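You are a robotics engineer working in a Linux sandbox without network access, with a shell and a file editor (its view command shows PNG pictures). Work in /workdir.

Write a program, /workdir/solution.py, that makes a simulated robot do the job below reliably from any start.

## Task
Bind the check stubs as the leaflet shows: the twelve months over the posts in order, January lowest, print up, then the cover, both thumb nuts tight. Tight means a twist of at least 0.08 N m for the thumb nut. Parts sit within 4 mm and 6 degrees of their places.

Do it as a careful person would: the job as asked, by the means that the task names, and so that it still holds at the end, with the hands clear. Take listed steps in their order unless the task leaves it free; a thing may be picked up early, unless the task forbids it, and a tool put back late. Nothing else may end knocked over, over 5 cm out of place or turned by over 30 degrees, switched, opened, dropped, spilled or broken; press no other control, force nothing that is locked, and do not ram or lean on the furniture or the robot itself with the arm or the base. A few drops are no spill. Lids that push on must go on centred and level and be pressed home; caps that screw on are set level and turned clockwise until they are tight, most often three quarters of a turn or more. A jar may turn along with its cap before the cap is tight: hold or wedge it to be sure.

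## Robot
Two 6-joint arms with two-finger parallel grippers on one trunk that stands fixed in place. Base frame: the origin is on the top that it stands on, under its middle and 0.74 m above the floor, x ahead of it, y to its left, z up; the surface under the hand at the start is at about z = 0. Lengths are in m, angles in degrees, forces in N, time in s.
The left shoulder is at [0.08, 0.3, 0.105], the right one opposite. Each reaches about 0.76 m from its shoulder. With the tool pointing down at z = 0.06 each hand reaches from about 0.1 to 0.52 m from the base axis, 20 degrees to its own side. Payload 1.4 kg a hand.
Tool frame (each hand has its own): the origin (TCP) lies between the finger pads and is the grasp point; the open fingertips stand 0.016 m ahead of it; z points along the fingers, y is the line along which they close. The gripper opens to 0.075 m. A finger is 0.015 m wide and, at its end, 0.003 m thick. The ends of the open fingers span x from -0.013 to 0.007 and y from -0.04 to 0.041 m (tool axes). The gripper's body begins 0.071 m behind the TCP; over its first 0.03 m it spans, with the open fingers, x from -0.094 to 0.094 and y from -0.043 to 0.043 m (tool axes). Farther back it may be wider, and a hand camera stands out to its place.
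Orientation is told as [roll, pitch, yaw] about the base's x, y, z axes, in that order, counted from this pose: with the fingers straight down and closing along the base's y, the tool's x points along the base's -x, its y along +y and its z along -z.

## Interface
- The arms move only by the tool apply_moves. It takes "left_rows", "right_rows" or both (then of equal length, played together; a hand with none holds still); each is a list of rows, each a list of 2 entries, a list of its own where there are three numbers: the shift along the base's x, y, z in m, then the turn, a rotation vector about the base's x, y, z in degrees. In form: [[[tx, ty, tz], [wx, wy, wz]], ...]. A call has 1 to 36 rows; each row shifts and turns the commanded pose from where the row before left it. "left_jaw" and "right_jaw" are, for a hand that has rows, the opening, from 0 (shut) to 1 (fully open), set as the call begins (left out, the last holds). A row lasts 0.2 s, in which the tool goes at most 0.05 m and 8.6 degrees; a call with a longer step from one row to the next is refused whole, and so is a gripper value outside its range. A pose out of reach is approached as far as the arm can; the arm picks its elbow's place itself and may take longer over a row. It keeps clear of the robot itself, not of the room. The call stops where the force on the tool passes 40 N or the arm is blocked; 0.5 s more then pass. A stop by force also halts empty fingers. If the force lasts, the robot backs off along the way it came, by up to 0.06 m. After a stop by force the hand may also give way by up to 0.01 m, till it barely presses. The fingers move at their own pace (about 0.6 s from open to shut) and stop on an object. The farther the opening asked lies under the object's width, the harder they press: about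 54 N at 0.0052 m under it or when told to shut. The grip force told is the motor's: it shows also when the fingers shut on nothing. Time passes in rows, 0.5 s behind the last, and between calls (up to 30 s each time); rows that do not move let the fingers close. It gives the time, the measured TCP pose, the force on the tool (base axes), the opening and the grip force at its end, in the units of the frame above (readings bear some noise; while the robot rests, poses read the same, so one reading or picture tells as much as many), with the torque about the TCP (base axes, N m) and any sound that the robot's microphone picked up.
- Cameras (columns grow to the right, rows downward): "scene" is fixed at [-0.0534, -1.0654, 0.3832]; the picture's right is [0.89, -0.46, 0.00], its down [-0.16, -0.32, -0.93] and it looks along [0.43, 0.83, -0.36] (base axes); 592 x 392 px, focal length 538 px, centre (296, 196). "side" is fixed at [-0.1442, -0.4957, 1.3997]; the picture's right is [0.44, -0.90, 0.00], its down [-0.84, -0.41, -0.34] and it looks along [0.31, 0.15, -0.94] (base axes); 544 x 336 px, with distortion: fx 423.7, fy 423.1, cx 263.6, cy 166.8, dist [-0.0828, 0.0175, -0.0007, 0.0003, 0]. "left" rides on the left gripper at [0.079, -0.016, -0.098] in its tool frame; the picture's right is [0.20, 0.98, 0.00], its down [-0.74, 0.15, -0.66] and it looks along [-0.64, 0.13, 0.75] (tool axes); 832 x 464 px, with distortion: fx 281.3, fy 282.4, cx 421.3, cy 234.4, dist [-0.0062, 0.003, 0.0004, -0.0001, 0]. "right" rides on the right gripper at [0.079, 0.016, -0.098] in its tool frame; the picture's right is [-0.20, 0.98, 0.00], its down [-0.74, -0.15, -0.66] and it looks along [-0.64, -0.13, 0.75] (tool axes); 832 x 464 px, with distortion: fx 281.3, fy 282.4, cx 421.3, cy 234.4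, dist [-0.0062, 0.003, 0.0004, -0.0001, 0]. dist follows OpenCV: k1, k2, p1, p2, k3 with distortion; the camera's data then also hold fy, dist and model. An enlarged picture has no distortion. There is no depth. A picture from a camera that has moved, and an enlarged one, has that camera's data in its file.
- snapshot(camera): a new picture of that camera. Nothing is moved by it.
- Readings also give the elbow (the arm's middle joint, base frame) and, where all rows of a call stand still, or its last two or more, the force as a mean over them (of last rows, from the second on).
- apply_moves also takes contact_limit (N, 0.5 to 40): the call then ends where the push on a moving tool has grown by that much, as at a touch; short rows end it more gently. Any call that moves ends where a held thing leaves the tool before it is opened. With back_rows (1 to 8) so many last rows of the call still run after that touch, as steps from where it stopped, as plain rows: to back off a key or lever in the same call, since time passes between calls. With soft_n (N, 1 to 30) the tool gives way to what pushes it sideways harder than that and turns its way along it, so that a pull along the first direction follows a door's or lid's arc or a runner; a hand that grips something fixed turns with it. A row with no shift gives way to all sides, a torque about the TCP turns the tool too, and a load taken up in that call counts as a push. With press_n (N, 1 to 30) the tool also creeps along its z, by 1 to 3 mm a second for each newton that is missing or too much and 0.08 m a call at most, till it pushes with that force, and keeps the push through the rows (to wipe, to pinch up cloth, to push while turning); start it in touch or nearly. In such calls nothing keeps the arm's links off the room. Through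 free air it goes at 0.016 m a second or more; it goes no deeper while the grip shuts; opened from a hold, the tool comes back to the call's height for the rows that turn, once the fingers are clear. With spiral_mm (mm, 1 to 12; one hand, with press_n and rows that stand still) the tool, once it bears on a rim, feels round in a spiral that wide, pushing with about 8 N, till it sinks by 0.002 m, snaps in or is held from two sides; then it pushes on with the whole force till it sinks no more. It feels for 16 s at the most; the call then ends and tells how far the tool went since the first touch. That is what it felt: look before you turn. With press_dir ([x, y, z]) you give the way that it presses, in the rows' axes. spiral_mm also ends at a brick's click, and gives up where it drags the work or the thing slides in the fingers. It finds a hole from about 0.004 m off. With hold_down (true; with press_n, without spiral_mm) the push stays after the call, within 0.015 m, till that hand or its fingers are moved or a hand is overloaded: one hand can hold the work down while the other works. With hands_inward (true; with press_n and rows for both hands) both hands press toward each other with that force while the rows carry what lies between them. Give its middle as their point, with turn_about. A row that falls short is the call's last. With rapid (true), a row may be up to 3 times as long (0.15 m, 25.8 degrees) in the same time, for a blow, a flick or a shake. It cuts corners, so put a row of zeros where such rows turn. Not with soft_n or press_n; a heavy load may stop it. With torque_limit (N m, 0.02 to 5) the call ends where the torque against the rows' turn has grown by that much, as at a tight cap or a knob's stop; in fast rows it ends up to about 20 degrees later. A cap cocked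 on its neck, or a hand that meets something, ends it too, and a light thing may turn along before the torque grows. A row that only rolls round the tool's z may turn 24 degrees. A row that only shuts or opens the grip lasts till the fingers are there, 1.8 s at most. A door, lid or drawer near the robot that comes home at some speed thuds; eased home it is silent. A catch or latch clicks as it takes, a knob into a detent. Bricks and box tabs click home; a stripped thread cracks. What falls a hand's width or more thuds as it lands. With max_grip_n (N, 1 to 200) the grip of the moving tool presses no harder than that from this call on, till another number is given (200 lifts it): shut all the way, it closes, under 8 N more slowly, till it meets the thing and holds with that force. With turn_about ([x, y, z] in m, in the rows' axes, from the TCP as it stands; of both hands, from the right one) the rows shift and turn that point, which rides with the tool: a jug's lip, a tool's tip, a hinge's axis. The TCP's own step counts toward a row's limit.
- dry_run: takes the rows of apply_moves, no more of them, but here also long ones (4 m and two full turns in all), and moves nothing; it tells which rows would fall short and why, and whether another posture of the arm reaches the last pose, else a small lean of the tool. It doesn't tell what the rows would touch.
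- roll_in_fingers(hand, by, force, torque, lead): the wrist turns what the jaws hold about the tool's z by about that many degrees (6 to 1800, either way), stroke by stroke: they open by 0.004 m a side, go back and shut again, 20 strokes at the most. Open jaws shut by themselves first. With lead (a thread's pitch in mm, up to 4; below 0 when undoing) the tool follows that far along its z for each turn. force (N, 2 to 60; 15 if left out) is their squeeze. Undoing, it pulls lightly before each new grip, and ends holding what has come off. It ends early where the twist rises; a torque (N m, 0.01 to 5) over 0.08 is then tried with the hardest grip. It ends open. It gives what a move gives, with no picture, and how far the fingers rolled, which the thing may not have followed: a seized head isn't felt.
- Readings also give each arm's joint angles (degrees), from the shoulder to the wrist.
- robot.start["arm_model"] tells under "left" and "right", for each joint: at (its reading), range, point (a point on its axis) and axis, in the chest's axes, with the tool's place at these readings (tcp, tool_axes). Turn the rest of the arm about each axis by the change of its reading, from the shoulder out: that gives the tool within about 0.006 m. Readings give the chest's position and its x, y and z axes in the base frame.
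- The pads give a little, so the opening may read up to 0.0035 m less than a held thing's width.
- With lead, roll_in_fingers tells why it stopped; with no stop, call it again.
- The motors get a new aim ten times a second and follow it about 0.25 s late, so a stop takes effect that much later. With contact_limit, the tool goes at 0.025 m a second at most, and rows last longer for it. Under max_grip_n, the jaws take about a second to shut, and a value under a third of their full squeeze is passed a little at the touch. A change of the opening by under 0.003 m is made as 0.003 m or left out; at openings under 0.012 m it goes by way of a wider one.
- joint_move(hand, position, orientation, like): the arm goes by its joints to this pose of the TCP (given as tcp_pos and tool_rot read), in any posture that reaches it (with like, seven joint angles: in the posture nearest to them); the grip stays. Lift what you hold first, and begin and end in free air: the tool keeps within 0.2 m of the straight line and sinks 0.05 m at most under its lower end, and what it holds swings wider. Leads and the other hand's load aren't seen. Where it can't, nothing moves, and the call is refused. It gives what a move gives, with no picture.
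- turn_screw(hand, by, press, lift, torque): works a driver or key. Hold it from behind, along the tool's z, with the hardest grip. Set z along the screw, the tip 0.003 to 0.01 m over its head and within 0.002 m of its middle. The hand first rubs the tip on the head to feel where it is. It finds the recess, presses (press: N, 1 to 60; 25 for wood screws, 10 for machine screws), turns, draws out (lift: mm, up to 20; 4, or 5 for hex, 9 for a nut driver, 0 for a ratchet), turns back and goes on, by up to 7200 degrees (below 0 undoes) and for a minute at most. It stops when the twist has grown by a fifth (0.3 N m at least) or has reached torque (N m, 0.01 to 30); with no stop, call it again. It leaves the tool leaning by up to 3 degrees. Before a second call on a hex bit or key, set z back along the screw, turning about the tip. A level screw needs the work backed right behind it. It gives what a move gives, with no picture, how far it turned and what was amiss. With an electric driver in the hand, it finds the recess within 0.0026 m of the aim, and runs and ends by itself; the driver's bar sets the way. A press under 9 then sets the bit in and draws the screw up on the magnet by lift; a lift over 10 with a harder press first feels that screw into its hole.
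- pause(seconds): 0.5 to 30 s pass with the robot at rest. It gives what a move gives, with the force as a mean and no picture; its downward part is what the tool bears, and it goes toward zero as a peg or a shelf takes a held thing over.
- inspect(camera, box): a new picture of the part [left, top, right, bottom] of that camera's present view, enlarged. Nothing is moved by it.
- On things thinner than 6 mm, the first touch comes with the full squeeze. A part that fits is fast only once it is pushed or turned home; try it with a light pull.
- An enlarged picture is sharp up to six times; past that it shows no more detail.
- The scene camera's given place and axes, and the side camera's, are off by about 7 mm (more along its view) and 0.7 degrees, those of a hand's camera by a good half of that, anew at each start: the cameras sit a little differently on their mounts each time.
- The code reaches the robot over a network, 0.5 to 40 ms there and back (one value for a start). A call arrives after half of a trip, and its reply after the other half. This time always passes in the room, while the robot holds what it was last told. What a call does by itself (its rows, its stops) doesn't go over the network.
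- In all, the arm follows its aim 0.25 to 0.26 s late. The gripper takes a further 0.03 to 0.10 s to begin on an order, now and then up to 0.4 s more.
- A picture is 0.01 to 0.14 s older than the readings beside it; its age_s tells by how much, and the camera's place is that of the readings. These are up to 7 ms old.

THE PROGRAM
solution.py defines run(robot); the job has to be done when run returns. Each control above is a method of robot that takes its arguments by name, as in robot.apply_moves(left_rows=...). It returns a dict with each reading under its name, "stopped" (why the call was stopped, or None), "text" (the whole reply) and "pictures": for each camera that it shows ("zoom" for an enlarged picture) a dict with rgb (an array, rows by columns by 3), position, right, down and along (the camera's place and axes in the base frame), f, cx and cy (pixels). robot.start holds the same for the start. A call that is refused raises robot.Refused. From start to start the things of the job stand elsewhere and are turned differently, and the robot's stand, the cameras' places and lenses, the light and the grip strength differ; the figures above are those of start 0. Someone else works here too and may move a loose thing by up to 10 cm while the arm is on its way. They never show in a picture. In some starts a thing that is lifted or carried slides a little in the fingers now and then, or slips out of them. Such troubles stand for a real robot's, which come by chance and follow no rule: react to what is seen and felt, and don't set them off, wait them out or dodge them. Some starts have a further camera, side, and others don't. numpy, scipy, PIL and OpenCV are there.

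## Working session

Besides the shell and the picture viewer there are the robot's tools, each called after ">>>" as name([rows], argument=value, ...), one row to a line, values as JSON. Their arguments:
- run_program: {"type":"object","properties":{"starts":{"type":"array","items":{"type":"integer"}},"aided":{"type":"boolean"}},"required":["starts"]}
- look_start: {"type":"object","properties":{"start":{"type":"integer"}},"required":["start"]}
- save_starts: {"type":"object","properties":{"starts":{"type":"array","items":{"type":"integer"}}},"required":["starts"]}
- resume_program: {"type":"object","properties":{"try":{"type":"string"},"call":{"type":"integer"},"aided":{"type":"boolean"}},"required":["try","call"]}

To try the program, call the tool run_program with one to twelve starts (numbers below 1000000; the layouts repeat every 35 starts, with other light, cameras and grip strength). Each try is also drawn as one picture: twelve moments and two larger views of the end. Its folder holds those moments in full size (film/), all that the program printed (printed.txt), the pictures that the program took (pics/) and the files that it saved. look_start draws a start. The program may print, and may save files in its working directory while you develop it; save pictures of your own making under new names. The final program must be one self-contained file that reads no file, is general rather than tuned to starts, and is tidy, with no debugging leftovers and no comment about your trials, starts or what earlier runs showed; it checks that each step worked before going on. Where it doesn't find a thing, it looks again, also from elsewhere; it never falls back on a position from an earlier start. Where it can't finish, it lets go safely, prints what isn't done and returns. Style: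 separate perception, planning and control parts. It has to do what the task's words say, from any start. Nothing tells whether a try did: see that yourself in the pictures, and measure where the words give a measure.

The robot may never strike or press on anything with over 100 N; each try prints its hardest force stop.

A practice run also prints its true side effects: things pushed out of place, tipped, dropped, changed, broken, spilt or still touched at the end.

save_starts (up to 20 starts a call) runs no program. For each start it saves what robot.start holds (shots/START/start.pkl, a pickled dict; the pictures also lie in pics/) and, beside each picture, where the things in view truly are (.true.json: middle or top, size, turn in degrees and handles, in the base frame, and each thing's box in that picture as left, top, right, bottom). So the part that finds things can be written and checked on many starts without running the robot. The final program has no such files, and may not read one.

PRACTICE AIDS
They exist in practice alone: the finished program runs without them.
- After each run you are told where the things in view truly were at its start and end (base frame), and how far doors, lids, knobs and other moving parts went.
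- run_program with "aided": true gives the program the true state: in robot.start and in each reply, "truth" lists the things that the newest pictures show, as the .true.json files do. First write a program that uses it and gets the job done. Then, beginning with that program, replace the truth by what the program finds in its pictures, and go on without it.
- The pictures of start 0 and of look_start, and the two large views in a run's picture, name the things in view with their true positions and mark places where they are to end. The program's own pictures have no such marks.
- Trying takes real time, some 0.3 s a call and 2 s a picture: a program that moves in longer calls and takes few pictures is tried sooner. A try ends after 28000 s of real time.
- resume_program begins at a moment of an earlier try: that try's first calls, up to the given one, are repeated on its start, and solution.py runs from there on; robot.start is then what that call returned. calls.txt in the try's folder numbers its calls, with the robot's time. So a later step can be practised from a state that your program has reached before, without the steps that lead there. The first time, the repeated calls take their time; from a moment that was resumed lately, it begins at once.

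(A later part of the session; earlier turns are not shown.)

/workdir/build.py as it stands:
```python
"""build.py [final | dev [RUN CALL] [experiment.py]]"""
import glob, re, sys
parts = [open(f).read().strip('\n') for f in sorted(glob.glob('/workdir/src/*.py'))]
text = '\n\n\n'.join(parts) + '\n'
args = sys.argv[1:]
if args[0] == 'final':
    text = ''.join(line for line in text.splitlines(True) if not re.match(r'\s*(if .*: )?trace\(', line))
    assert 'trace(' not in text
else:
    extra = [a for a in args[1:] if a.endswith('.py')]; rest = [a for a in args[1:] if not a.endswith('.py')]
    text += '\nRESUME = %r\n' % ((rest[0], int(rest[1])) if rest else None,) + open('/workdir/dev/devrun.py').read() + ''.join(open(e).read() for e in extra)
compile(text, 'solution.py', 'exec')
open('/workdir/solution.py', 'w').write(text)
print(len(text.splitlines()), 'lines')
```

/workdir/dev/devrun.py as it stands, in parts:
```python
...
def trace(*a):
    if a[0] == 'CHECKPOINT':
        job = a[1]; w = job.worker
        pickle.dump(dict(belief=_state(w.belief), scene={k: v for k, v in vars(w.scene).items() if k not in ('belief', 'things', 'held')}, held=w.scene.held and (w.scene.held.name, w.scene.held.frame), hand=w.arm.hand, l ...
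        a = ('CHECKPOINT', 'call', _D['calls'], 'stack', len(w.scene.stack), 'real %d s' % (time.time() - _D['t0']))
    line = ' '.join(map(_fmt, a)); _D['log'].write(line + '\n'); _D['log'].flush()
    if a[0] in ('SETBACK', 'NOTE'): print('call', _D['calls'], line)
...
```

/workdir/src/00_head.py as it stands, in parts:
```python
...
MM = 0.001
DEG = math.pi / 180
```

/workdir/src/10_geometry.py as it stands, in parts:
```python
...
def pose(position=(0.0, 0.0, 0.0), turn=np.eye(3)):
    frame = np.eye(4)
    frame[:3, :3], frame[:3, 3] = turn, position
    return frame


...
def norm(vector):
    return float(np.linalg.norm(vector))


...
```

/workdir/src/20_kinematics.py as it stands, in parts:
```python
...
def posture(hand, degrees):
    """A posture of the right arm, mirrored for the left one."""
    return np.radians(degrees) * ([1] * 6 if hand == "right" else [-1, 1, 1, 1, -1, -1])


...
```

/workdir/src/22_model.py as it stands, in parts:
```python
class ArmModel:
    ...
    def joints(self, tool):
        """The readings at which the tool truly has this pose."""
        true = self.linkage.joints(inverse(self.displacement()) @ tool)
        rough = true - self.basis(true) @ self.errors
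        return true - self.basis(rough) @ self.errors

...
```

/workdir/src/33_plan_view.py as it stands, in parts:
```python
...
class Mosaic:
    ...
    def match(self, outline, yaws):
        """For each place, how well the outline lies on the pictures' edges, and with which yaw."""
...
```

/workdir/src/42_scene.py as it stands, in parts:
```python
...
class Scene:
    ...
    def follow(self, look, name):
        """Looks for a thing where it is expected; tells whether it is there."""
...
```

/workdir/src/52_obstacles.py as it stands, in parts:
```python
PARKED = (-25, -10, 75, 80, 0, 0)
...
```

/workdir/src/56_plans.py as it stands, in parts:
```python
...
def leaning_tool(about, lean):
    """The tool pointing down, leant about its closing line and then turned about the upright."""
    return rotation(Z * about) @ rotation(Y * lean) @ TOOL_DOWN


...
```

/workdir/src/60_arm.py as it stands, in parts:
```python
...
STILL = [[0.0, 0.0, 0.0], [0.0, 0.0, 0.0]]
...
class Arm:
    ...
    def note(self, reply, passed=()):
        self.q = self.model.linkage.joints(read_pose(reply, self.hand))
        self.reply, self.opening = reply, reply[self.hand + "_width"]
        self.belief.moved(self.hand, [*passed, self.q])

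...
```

```bash
cd /workdir; cat > dev/lag.py <<'EOF'
import re,sys,numpy as np
np.set_printoptions(suppress=True,precision=1,linewidth=200)
last={};off={}
for l in open(f'/workdir/runs/{sys.argv[1]}/trace.txt'):
    m=re.match(r'#(\d+) (\w) apply (\d+) (\{.*\})? d \[(.*?)\] t \d+ \[(.*?)\] F (\[.*?\])',l)
    if not m: continue
    h=m[2]; d=np.array(m[5].split(),float); p=np.array(m[6].split(),float)
    if h in last:
        off[h]=off.get(h,0)+(p-last[h])-d
        print(m[1],h,m[3].rjust(2),'cl' if m[4] and 'contact' in m[4] else '  ','d',d,'moved',p-last[h],'off',off[h],'F',m[7],'STOP' in l or '')
    last[h]=p
EOF
python3 dev/lag.py 015_start3
```

```text
471 r 18    d [  85.3  319.  -228.3] moved [  86.   317.7 -226.2] off [ 0.7 -1.3  2.1] F [-1.9, -2.4, -0.4] 
473 r  4 cl d [ -2.1   2.5 -34.8] moved [ -2.8   3.8 -36.5] off [-0.   0.   0.4] F [-1.5, -0.9, -0.6] 
475 r  1    d [ 1.1 -1.3  0.6] moved [ 0.1 -1.1  0.2] off [-1.   0.2  0. ] F [-1.1, 0.0, -0.2] 
476 r  1    d [ 1.5 -1.1  0.4] moved [ 1.5  0.1 -0.1] off [-1.   1.4 -0.5] F [-3.2, -0.7, -0.5] 
477 r  2 cl d [ -0.   -1.3 -10.5] moved [ 0.9 -1.2 -7.7] off [-0.1  1.5  2.3] F [0.1, -0.7, 1.1] 
478 r  1    d [-0.9 -0.1 -2.8] moved [-0.3 -0.1 -2.4] off [0.5 1.5 2.7] F [-0.3, -0.2, 1.3] 
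479 r  1    d [0. 0. 0.] moved [-0.8 -0.7 -2.1] off [-0.3  0.8  0.6] F [1.0, 0.0, 0.0] 
480 r  5    d [ 0.6  0.1 48.5] moved [-1.1 -1.  43.5] off [-2.  -0.3 -4.4] F [-1.5, -0.6, -2.3] 
482 r  9    d [-166.9    0.3  117.1] moved [-163.7   -0.9  120.9] off [ 1.2 -1.5 -0.6] F [-1.7, -0.3, -1.9] 
484 r  5    d [40.2  1.8 -8.1] moved [37.7  2.4 -8.6] off [-1.3 -0.9 -1.1] F [-1.9, -1.6, -1.4] 
485 r  1    d [ 2.9 -1.2  0.4] moved [ 3.  -0.7  0.1] off [-1.2 -0.4 -1.4] F [-2.3, -2.3, -2.6] 
487 r  1    d [-0.4 -0.1 -4.4] moved [ 0.4 -0.5 -2.2] off [-0.4 -0.8  0.8] F [-0.2, -0.1, 0.7] 
488 r  1    d [-0.8  0.4 -2.2] moved [ 0.1  0.8 -2.5] off [ 0.5 -0.4  0.5] F [0.3, 0.4, 0.4] 
489 r  1    d [-1.2 -0.1  0.3] moved [-0.8 -0.7 -1. ] off [ 0.9 -1.  -0.8] F [-1.8, -1.9, -2.8] 
490 r  1    d [-0.3  0.5  1.3] moved [-0.9  0.4  1.4] off [ 0.3 -1.1 -0.7] F [-0.7, -0.4, -1.5] 
491 r  3 cl d [  0.    0.4 -12.1] moved [  0.3   1.1 -12.4] off [ 0.6 -0.4 -1. ] F [0.5, 0.5, -0.6] 
493 r  2 cl d [-0.5 -0.7 -5.8] moved [-1.1 -0.5 -6. ] off [ 0.  -0.2 -1.2] F [1.0, 0.1, 1.6] 
494 r  1    d [0. 0. 0.] moved [0.5 0.2 0.4] off [ 0.5  0.  -0.8] F [0.8, 0.4, 1.1] 
495 r  2    d [0.7 0.1 5.6] moved [0.8 0.  5.5] off [ 0.6 -0.1 -0.9] F [-0.5, 0.1, 0.1] 
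497 r  3    d [ 0.5 -0.2 17. ] moved [-1.  -0.4 17.6] off [-0.9 -0.3 -0.3] F [-1.3, -1.1, -1.8] 
498 r  8    d [-147.3   14.8  -99.4] moved [-144.6   15.4  -97.8] off [1.8 0.3 1.3] F [0.7, -0.6, 2.2] 
501 r  9    d [-35.7 118.2  16.4] moved [-36.4 117.1  14.3] off [ 1.1 -0.8 -0.8] F [0.3, -1.1, -0.8] 
504 r 20    d [ 221.8 -451.6  201.4] moved [ 221.6 -450.9  200.6] off [ 0.9 -0.1 -1.6] F [-3.0, 0.3, -2.8] 
505 l  1    d [0. 0. 0.] moved [-0.3  0.1  0.2] off [-0.3  0.1  0.2] F [0.7, 0.5, 0.0] 
506 l 23    d [-108.5 -532.9 -228.1] moved [-109.9 -532.1 -224.7] off [-1.7  0.9  3.6] F [-1.0, 3.1, -0.6] 
509 l  4 cl d [  3.5  -0.5 -31.1] moved [  3.9  -1.6 -31.2] off [-1.3 -0.2  3.5] F [-0.1, -0.4, -0.4] 
512 l  1    d [-0.8  0.9 -0.8] moved [-0.8  0.7 -1. ] off [-1.3 -0.4  3.3] F [0.0, -0.2, 0.1] 
513 l  3 cl d [ -0.2  -0.1 -15.8] moved [  0.1  -0.1 -14.4] off [-1.  -0.4  4.7] F [0.8, -0.4, 0.0] 
514 l  1    d [-0.4  0.  -1.4] moved [-0.5 -0.1 -3.3] off [-1.1 -0.5  2.8] F [0.3, 1.7, 0.0] 
515 l  1    d [-1.  -0.3  1.9] moved [-0.9 -0.2 -0.3] off [-1.  -0.4  0.6] F [0.6, -2.8, 0.7] 
516 l  1    d [-0.5 -0.2  2.2] moved [-0.4  0.5  0.2] off [-0.9  0.3 -1.4] F [0.3, -0.4, -0.3] 
517 l  1    d [-0.1 -0.7  2. ] moved [0.  0.6 1.3] off [-0.8  1.6 -2.1] F [1.1, 0.7, -0.8] 
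518 l  1    d [0. 0. 0.] moved [0.2 0.6 1.4] off [-0.6  2.2 -0.7] F [0.7, 0.9, 0.1] 
519 l  5    d [ 0.5  0.6 47.4] moved [ 0.2  0.9 44. ] off [-0.9  2.5 -4.1] F [-0.1, 0.2, -0.7] 
522 l 20    d [ 94.5  64.2 114.8] moved [ 91.7  62.8 120. ] off [-3.7  1.1  1.1] F [-3.9, 2.5, -3.4] 
526 l 15    d [-4.7  1.6 -5.6] moved [-2.5  1.7 -8.8] off [-1.5  1.2 -2.1] F [-1.6, 4.4, -3.5] 
530 l  3    d [-3.4 -0.1 -7.3] moved [-3.4 -0.3 -7.5] off [-1.5  1.  -2.3] F [0.9, -1.8, 0.4] 
533 l  1    d [-0.   0.2  0.2] moved [-1.   0.3  0.3] off [-2.5  1.1 -2.2] F [-1.2, 4.5, -2.6] 
534 l  1    d [ 1.  -0.1 -0.1] moved [1.4 0.2 1.4] off [-2.1  1.4 -0.7] F [-1.0, 2.8, -1.6] 
535 l  1    d [ 0.8  0.5 -1.5] moved [-0.9 -0.7 -1.1] off [-3.8  0.2 -0.3] F [-1.1, 4.2, -2.3] 
536 l  1    d [ 0.8  0.6 -0.4] moved [ 1.7  1.8 -0.1] off [-2.9  1.4  0. ] F [-2.1, 4.7, -3.6] 
537 l  1    d [ 0.  -0.7 -0.4] moved [ 1.3 -0.7 -0.2] off [-1.6  1.4  0.2] F [-2.3, 4.0, -2.8] 
540 l  2 cl d [-1.   0.3 -6.4] moved [-1.4 -0.6 -2.7] off [-2.   0.5  3.9] F [0.0, 0.5, -0.4] True
543 l  8    d [ 1.3  0.4 -1.2] moved [ 2.2 -0.5 -1.5] off [-1.1 -0.4  3.6] F [1.0, -3.7, 3.5] 
546 l  8    d [1.9 1.  0.2] moved [ 1.3  1.9 -0.7] off [-1.7  0.5  2.7] F [-0.8, -1.0, -0.3] 
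549 l  8    d [ 1.2 -2.4  1.9] moved [ 0.8 -1.2  2.1] off [-2.1  1.7  2.9] F [-1.4, 0.5, -1.8] 
```

```bash
cd /workdir; cat > dev/x4.py <<'EOF'

def EXPERIMENT(job):
    w = job.worker
    for hand, arm in w.arms.items(): arm.follow([posture(hand, w.LIFTED), posture(hand, PARKED)])
    arm = w.arms['left']; rng = np.random.default_rng(0); out = []
    for target in ((0.29, -0.05, 0.22), (0.2, -0.2, 0.21), (0.33, 0.2, 0.22)):
        q = arm.model.linkage.joints(pose(target, leaning_tool(math.atan2(target[1] - .3, target[0] - .06), -30 * DEG)))
        trace('posture', q / DEG); arm.follow([q])
        for k in range(7):
            d = rng.normal(size=3); d *= (6, 6, 2, 2, 1, 1, 0.5)[k] * MM / norm(d)
            p0 = np.array(arm.reply['left_tcp_pos']); seq = []
            arm.note(w.robot.apply_moves(left_rows=[[d.tolist(), [0, 0, 0]]])); seq.append(np.array(arm.reply['left_tcp_pos']) - p0 - d)
            for _ in range(4):
                arm.note(w.robot.apply_moves(left_rows=[STILL])); seq.append(np.array(arm.reply['left_tcp_pos']) - p0 - d)
            arm.note(w.robot.pause(seconds=2)); seq.append(np.array(arm.reply['left_tcp_pos']) - p0 - d)
            out.append('%s %s' % (np.round(d / MM, 1), ' '.join(str(np.round(s / MM, 1)) for s in seq)))
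    open('out.txt', 'w').write('\n'.join(out))
EOF
python3 build.py dev dev/x4.py
```

```text
2367 lines
```

>>> run_program(starts=[3], aided=true)

```text
start 3: the program ran to its end; ended at 53 s after 45 calls; force stops 0; side effects: none; picture: runs/017_start3/film.png
truly, at the start (base frame, m): stub file middle [0.269, -0.097, 0.081], turned -89.0 degrees; january stub pad middle [0.306, -0.379, 0.011], turned -87.0 degrees; february stub pad middle [0.176, -0.246, 0.011], turned -119.0 degrees; march stub pad middle [0.398, -0.241, 0.011], turned -89.0 degrees; april stub pad middle [0.295, 0.051, 0.011], turned -85.0 degrees; may stub pad middle [0.147, 0.195, 0.011], turned 104.0 degrees; june stub pad middle [0.436, 0.054, 0.011], turned 92.0 degrees; july stub pad middle [0.185, -0.386, 0.011], turned 51.0 degrees; august stub pad middle [0.401, -0.377, 0.011], turned -89.0 degrees; september stub pad middle [0.303, -0.243, 0.011], turned -85.0 degrees; october stub pad middle [0.19, 0.06, 0.011], turned 1.0 degrees; november stub pad middle [0.387, 0.189, 0.011], turned -87.0 degrees; december stub pad middle [0.292, 0.187, 0.011], turned -92.0 degrees; stub file cover middle [0.394, -0.094, 0.01], turned -91.0 degrees; thumb nut middle [0.197, -0.128, 0.013], turned -76.0 degrees; thumb nut middle [0.145, -0.019, 0.01], turned -29.0 degrees
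truly, at the end (base frame, m): stub file middle [0.269, -0.097, 0.081], turned -89.0 degrees; january stub pad middle [0.306, -0.379, 0.011], turned -87.0 degrees; february stub pad middle [0.176, -0.246, 0.011], turned -119.0 degrees; march stub pad middle [0.398, -0.241, 0.011], turned -89.0 degrees; april stub pad middle [0.295, 0.051, 0.011], turned -85.0 degrees; may stub pad middle [0.147, 0.195, 0.011], turned 104.0 degrees; june stub pad middle [0.436, 0.054, 0.011], turned 92.0 degrees; july stub pad middle [0.185, -0.386, 0.011], turned 51.0 degrees; august stub pad middle [0.401, -0.377, 0.011], turned -89.0 degrees; september stub pad middle [0.303, -0.243, 0.011], turned -85.0 degrees; october stub pad middle [0.19, 0.06, 0.011], turned 1.0 degrees; november stub pad middle [0.387, 0.189, 0.011], turned -87.0 degrees; december stub pad middle [0.292, 0.187, 0.011], turned -92.0 degrees; stub file cover middle [0.394, -0.094, 0.01], turned -91.0 degrees; thumb nut middle [0.197, -0.128, 0.013], turned -76.0 degrees; thumb nut middle [0.145, -0.019, 0.01], turned -29.0 degrees
  r = _umath_linalg.det(a, signature=signature)
"solution.py", line 1881, in rows_between
    spins = rotation_vector(poses[1:, :3, :3] @ np.swapaxes(poses[:-1, :3, :3], 1, 2))
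  File "solution.py", line 78, in rotation_vector
    return Rotation.from_matrix(matrix).as_rotvec()
           ~~~~~~~~~~~~~~~~~~~~^^^^^^^^
  File "scipy/spatial/transform/_rotation.pyx", line 1159, in scipy.spatial.transform._rotation.Rotation.from_matrix
    u, s, vh = gufunc(a, signature=signature)
               ~~~~~~^^^^^^^^^^^^^^^^^^^^^^^^
    raise LinAlgError("SVD did not converge")
numpy.linalg.LinAlgError: SVD did not converge

calls 45 real 39 s stack 0
```

```bash
cd /workdir; cat runs/017_start3/out.txt; echo; grep posture runs/017_start3/trace.txt
```

```text
posture [-56.7   18.33  63.4   68.27  -0.01  -0.01]
posture [-74.37    nan    nan    nan  -0.    -0.01]
```

```bash
cd /workdir && ls && wc -l src/*.py dev/*.py && cat build.py
```

```text
bak
build.py
dev
pics
runs
shots
solution.py
src
start0
    14 src/00_head.py
    44 src/05_parts.py
    95 src/10_geometry.py
    90 src/20_kinematics.py
    68 src/22_model.py
    86 src/30_view.py
   177 src/32_edges.py
    73 src/33_plan_view.py
    64 src/34_leaves.py
    35 src/35_file.py
   115 src/35_nuts.py
    54 src/36_print.py
    48 src/37_table.py
    55 src/38_fingers.py
   106 src/40_belief.py
   216 src/42_scene.py
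   148 src/50_space.py
    51 src/52_obstacles.py
    44 src/54_viewpoints.py
   154 src/56_plans.py
    33 src/57_leaf_plans.py
    58 src/58_nut_plans.py
    78 src/60_arm.py
   197 src/62_worker.py
   105 src/64_binder.py
    38 src/80_job.py
    48 dev/ctl.py
    52 dev/devrun.py
    26 dev/draw_layouts.py
    52 dev/kin.py
    11 dev/lag.py
    17 dev/layouts.py
    10 dev/lib.py
    43 dev/mock.py
     9 dev/mont.py
    10 dev/rl.py
    13 dev/show.py
    11 dev/t1.py
    30 dev/t10.py
    29 dev/t11.py
    13 dev/t12.py
    14 dev/t13.py
    15 dev/t14.py
    19 dev/t15.py
    35 dev/t16.py
    13 dev/t17.py
    16 dev/t18.py
    38 dev/t19.py
    15 dev/t2.py
    15 dev/t20.py
     6 dev/t21.py
     9 dev/t22.py
    15 dev/t23.py
     7 dev/t24.py
    23 dev/t25.py
    20 dev/t26.py
    30 dev/t27.py
    10 dev/t28.py
    10 dev/t29.py
    18 dev/t3.py
    11 dev/t30.py
     7 dev/t31.py
    11 dev/t32.py
     7 dev/t33.py
    18 dev/t34.py
    13 dev/t35.py
     9 dev/t36.py
     4 dev/t37.py
    15 dev/t38.py
    29 dev/t4.py
    13 dev/t5.py
    24 dev/t6.py
    22 dev/t7.py
    31 dev/t8.py
    35 dev/t9.py
    11 dev/v.py
    55 dev/x1.py
    15 dev/x2.py
    29 dev/x3.py
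    17 dev/x4.py
    57 dev/xp.py
  3381 total
"""build.py [final | dev [RUN CALL] [experiment.py]]"""
import glob, re, sys
parts = [open(f).read().strip('\n') for f in sorted(glob.glob('/workdir/src/*.py'))]
text = '\n\n\n'.join(parts) + '\n'
args = sys.argv[1:]
if args[0] == 'final':
    text = ''.join(line for line in text.splitlines(True) if not re.match(r'\s*(if .*: )?trace\(', line))
    assert 'trace(' not in text
else:
    extra = [a for a in args[1:] if a.endswith('.py')]; rest = [a for a in args[1:] if not a.endswith('.py')]
    text += '\nRESUME = %r\n' % ((rest[0], int(rest[1])) if rest else None,) + open('/workdir/dev/devrun.py').read() + ''.join(open(e).read() for e in extra)
compile(text, 'solution.py', 'exec')
open('/workdir/solution.py', 'w').write(text)
print(len(text.splitlines()), 'lines')
```

```bash
cd /workdir && cat src/00_head.py src/05_parts.py src/10_geometry.py src/20_kinematics.py src/22_model.py
```

```text
import collections
import copy
import functools
import itertools
import math
from dataclasses import dataclass, field

import cv2
import numpy as np
from scipy import ndimage
from scipy.spatial.transform import Rotation

MM = 0.001
DEG = math.pi / 180
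# ================================================================ the parts

MONTHS = ("JANUARY", "FEBRUARY", "MARCH", "APRIL", "MAY", "JUNE", "JULY", "AUGUST",
          "SEPTEMBER", "OCTOBER", "NOVEMBER", "DECEMBER")
COVER, FILE = "COVER", "FILE"
LEAVES = MONTHS + (COVER,)
NUTS = ("FIRST NUT", "SECOND NUT")
TIPS = {"FIRST NUT": "FIRST TIP", "SECOND NUT": "SECOND TIP"}

# Each part has its frame in the middle of its top face; x runs along the print.
PAD_SIZE = np.array([105.0, 52.0, 10.0]) * MM
COVER_SIZE = np.array([109.0, 54.0, 8.0]) * MM
BASE_SIZE = np.array([130.0, 75.0, 12.0]) * MM
NUT_SIZE = np.array([19.2, 19.2, 13.0]) * MM
NUT_TEETH, TOOTH_DEPTH, BORE_RADIUS = 24, 0.6 * MM, 2.9 * MM
HOLES = np.array([[-35.0, 14.0, 0.0], [35.0, 14.0, 0.0]]) * MM
HOLE_RADIUS = 3.8 * MM
LABEL_SIZE, LABEL_MIDDLE = (70 * MM, 22 * MM), (0.0, -11 * MM, 0.0)
POST_HEIGHT, POST_RADIUS = 137 * MM, 2.9 * MM
THREAD_LENGTH, THREAD_RADIUS, TIP_RADIUS = 10.2 * MM, 2.5 * MM, 1.55 * MM
DASHES, DASH_SIZE = np.array([[-46.5, -25.0, 0.0], [46.5, -25.0, 0.0]]) * MM, (12 * MM, 2 * MM)
MAT_SIZE = np.array([287.0, 680.0, 6.0]) * MM
MAT_TOP = MAT_SIZE[2]
LEAFLET_WIDTH, LEAFLET_HEIGHT, LEAFLET_LEAN = 0.42, 0.32, 28 * DEG
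CLOTH_HEIGHT = 80 * MM


def size_of(name):
    if name in NUTS:
        return NUT_SIZE
    return {COVER: COVER_SIZE, FILE: BASE_SIZE}.get(name, PAD_SIZE)


def bounds_of(name):
    """Two opposite corners of the box round a part, in its frame."""
    return size_of(name) * [-0.5, -0.5, -1.0], size_of(name) * [0.5, 0.5, 0.0]


def corners_of(name, frame):
    return carry(frame, box_corners(*bounds_of(name)))


def stack_height(names):
    return sum(size_of(name)[2] for name in names)
# ---------------------------------------------------------------- geometry

X, Y, Z = np.eye(3)


def skew(v):
    return np.array([[0.0, -v[2], v[1]], [v[2], 0.0, -v[0]], [-v[1], v[0], 0.0]])


def rotation(vector):
    """Rotation matrix of a rotation vector (radians)."""
    return cv2.Rodrigues(np.asarray(vector, float))[0]


def rotation_vector(matrix):
    return Rotation.from_matrix(matrix).as_rotvec()


def pose(position=(0.0, 0.0, 0.0), turn=np.eye(3)):
    frame = np.eye(4)
    frame[:3, :3], frame[:3, 3] = turn, position
    return frame


def flat_pose(x, y, z, yaw):
    return pose((x, y, z), rotation(Z * yaw))


def raised(height):
    """A shift along z; for an array of heights, an array of them."""
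    frames = np.tile(np.eye(4), np.shape(height) + (1, 1))
    frames[..., 2, 3] = height
    return frames


def facing(direction):
    """A rotation that turns z into that direction by the shortest way."""
    axis = np.cross(Z, direction)
    return rotation(axis / (norm(axis) + 1e-12) * math.atan2(norm(axis), direction[2]))


def inverse(frame):
    return pose(-frame[:3, :3].T @ frame[:3, 3], frame[:3, :3].T)


def carry(frame, points):
    """Points of a frame, expressed in that frame's parent."""
    return np.asarray(points) @ frame[:3, :3].T + frame[:3, 3]


def nudge(frame, step):
    """The frame shifted by step[:3] and turned by step[3:], both in its own axes."""
    return frame @ pose(step[:3], rotation(step[3:]))


def difference(frame, other):
    """The step that nudges frame onto other."""
    between = inverse(frame) @ other
    return np.r_[between[:3, 3], rotation_vector(between[:3, :3])]


def adjoint(frame):
    """Turns a nudge of a frame's parent into the nudge that the frame gets from it."""
    back = inverse(frame)
    matrix = np.zeros((6, 6))
    matrix[:3, :3] = matrix[3:, 3:] = back[:3, :3]
    matrix[:3, 3:] = skew(back[:3, 3]) @ back[:3, :3]
    return matrix


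def yaw_of(frame):
    return math.atan2(frame[1, 0], frame[0, 0])


def lean_of(frame):
    return math.acos(np.clip(frame[2, 2], -1.0, 1.0))


def wrap(angle):
    return (angle + math.pi) % (2 * math.pi) - math.pi


def norm(vector):
    return float(np.linalg.norm(vector))


def box_corners(low, high):
    return np.array(list(itertools.product(*zip(low, high))))


def between(start, end, shift=8 * MM, turn=3 * DEG):
    """Poses along the straight way from one pose to another, both included."""
    step = difference(start, end)
    count = 1 + math.ceil(max(norm(step[:3]) / shift, norm(step[3:]) / turn, 1))
    return np.array([nudge(start, step * share) for share in np.linspace(0, 1, count)])
# ---------------------------------------------------------------- the arms' kinematics

HANDS = ("left", "right")
TOOL_DOWN = np.diag([-1.0, 1.0, -1.0])
JOINTS = [0, 1, 3, 4, 5, 6]


def turns(axis, angle):
    """Rotation matrices about the x, y or z axis (0, 1, 2) for an array of angles."""
    angle = np.asarray(angle, float)
    matrix = np.zeros(angle.shape + (3, 3))
    first, second = (axis + 1) % 3, (axis + 2) % 3
    matrix[..., axis, axis] = 1
    matrix[..., first, first] = matrix[..., second, second] = np.cos(angle)
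    matrix[..., second, first] = np.sin(angle)
    matrix[..., first, second] = -np.sin(angle)
    return matrix


def posture(hand, degrees):
    """A posture of the right arm, mirrored for the left one."""
    return np.radians(degrees) * ([1] * 6 if hand == "right" else [-1, 1, 1, 1, -1, -1])


def read_pose(reply, hand):
    turn = Rotation.from_euler("xyz", reply[hand + "_tool_rot"], degrees=True).as_matrix()
    return pose(reply[hand + "_tcp_pos"], turn @ TOOL_DOWN)


class Linkage:
    """Closed-form kinematics of an arm: a turret, three pitch joints, a side joint and a roll joint.

    Both arms use the same signs; the side joint counts from its middle. All works on arrays of poses.
    """

    def __init__(self, start, hand):
        model = start["arm_model"][hand]
        at = np.radians(model["at"])[JOINTS]
        points = np.array(model["point"])[JOINTS] + start["chest position"]
        axes, tool = np.array(model["axis"])[JOINTS], np.array(model["tool_axes"]).T
        self.limits = np.radians(model["range"])[JOINTS]
        self.limits[0] = np.sort(self.limits[0] * np.sign(axes[0, 2]))
        self.limits[4] -= math.pi / 2
        self.foot = np.r_[points[0, :2], 0.0]
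        self.shoulder = np.array([norm(points[1, :2] - points[0, :2]), 0.0, points[1, 2]])
        wrist = points[4] + axes[4] * (axes[4] @ (points[5] - points[4]))
        forearm = points[3] - points[2]
        self.lengths = np.array([norm(points[2] - points[1]), norm(forearm), norm(wrist - points[3])])
        self.crank = math.atan2(norm(forearm[:2]), forearm[2]) - at[1] - at[2]
        self.hand = tool.T @ (np.add(model["tcp"], start["chest position"]) - wrist)

    def skeleton(self, q):
        """Shoulder, elbow, forearm's end and wrist, and the tool's pose."""
        q = np.asarray(q, float)
        turret = turns(2, q[..., 0])
        slopes = np.cumsum(q[..., 1:4], -1) + [0.0, self.crank, 0.0]
        links = np.stack([np.sin(slopes), 0 * slopes, np.cos(slopes)], -1) * self.lengths[:, None]
        chain = self.shoulder + np.concatenate([0 * links[..., :1, :], np.cumsum(links, -2)], -2)
        chain = self.foot + chain @ np.swapaxes(turret, -1, -2)
        tool = np.zeros(q.shape[:-1] + (4, 4))
        tool[..., :3, :3] = (turret @ turns(1, slopes[..., 2] - math.pi) @ turns(0, -q[..., 4])
                             @ turns(2, -q[..., 5]) @ TOOL_DOWN)
        tool[..., :3, 3] = chain[..., 3, :] + tool[..., :3, :3] @ self.hand
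        tool[..., 3, 3] = 1
        return chain, tool

    def forward(self, q):
        return self.skeleton(q)[1]

    def joints(self, tool):
        """Joint angles for a pose of the tool; not a number where the arm is too short."""
        wrist = tool[..., :3, 3] - tool[..., :3, :3] @ self.hand - self.foot
        turret = np.arctan2(wrist[..., 1], wrist[..., 0])
        rest = turns(2, -turret) @ tool[..., :3, :3] @ TOOL_DOWN
        pitch = np.arctan2(rest[..., 0, 2], rest[..., 2, 2]) + math.pi
        side = np.arcsin(np.clip(rest[..., 1, 2], -1, 1))
        roll = -np.arctan2(rest[..., 1, 0], rest[..., 1, 1])
        out = np.hypot(wrist[..., 0], wrist[..., 1]) - self.shoulder[0] - self.lengths[2] * np.sin(pitch)
        up = wrist[..., 2] - self.shoulder[2] - self.lengths[2] * np.cos(pitch)
        upper, fore = self.lengths[:2]
        cosine = (out ** 2 + up ** 2 - upper ** 2 - fore ** 2) / (2 * upper * fore)
        bend = np.arccos(np.where(np.abs(cosine) < 1, cosine, np.nan))
        shoulder = np.arctan2(out, up) - np.arctan2(fore * np.sin(bend), upper + fore * np.cos(bend))
        elbow = bend - self.crank
        return np.stack([turret, shoulder, elbow, pitch - shoulder - elbow, side, roll], -1)

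    def margin(self, q):
        """The least angle that is left to a joint's end (or to a stretched elbow)."""
        room = np.minimum(q - self.limits[:, 0], self.limits[:, 1] - q).min(-1)
        return np.nan_to_num(np.minimum(room, q[..., 2] + self.crank - 12 * DEG), nan=-math.pi)
class ArmModel:
    """A linkage with its errors, so that it relates joint readings to the tool's true pose.

    The errors are: joint offsets, joint drift, flex under gravity, the turret's backlash, a nudge of the foot.
    """
    OFFSETS, DRIFT, FLEX, BACKLASH, FOOT = slice(0, 6), slice(6, 12), slice(12, 16), 16, slice(17, 23)
    TYPICAL = np.r_[np.zeros(12), np.array([0.1, 0.15, 0.6, 0.9, -0.1]) * DEG, np.zeros(6)]
    DRIFT_SPREAD = np.array([0.12, 0.08, 0.1, 0.15, 0.15, 0.25]) * DEG
    SPREAD = np.r_[np.full(6, 2 * DEG), DRIFT_SPREAD, np.array([0.1, 0.1, 0.4, 0.4, 0.07]) * DEG,
                   np.full(3, 10 * MM), np.array([0.3, 0.8, 0.01]) * DEG]
    WEIGHTS = np.array([12.7, 9.8, 8.3, 5.9])

    def __init__(self, start, hand):
        self.linkage = Linkage(start, hand)
        self.home = self.linkage.joints(read_pose(start, hand))
        self.errors = self.TYPICAL.copy()
        self.mount = camera_mount(hand)
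        self.slack = 0.0

    def gravity(self, q):
        """Torques of the arm's own weight on the three pitch joints and the side joint."""
        chain, tool = self.linkage.skeleton(q)
        hand = tool[..., :3, 3] + tool[..., :3, :3] @ np.array([-0.04, 0.0, -0.09])
        centres = np.stack([(chain[..., 0, :] + chain[..., 1, :]) / 2, (chain[..., 1, :] + chain[..., 2, :]) / 2,
                            chain[..., 3, :], hand], -2)
        turret = turns(2, q[..., 0])
        centres, chain = centres @ turret, chain @ turret
        torques = [(centres[..., j:, 0] - chain[..., j:j + 1, 0]) @ self.WEIGHTS[j:] for j in range(3)]
        aside = centres[..., 3, 1] - chain[..., 3, 1]
        torques.append(-aside * self.WEIGHTS[3] * np.cos(q[..., 1:4].sum(-1)))
        return np.stack(torques, -1)

    def basis(self, q):
        """How the true joint angles depend on the errors."""
        basis = np.zeros(q.shape + (len(self.errors),))
        basis[..., self.OFFSETS] = basis[..., self.DRIFT] = np.eye(6)
        basis[..., 1:5, self.FLEX] = self.gravity(q)[..., None] * np.eye(4)
        basis[..., 0, self.BACKLASH] = self.slack
        return basis

    def foot(self):
        return nudge(pose(self.linkage.foot), self.errors[self.FOOT])

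    def displacement(self):
        return self.foot() @ pose(-self.linkage.foot)

    def skeleton(self, q):
        chain, tool = self.linkage.skeleton(q + self.basis(q) @ self.errors)
        return carry(self.displacement(), chain), self.displacement() @ tool

    def forward(self, q):
        return self.skeleton(q)[1]

    def joints(self, tool):
        """The readings at which the tool truly has this pose."""
        true = self.linkage.joints(inverse(self.displacement()) @ tool)
        rough = true - self.basis(true) @ self.errors
        return true - self.basis(rough) @ self.errors

    def margin(self, tool):
        return self.linkage.margin(self.joints(tool))

    def camera_slopes(self, q):
        """The camera's pose, and how it is nudged by the errors and by a nudge of its mount."""
        camera, *varied = self.forward(q + np.vstack([np.zeros(6), 1e-5 * np.eye(6)])) @ self.mount
        slopes = np.array([difference(camera, other) for other in varied]).T / 1e-5 @ self.basis(q)
        slopes[:, self.FOOT] = adjoint(inverse(self.foot()) @ camera)
        return camera, np.hstack([slopes, np.eye(6)])
```

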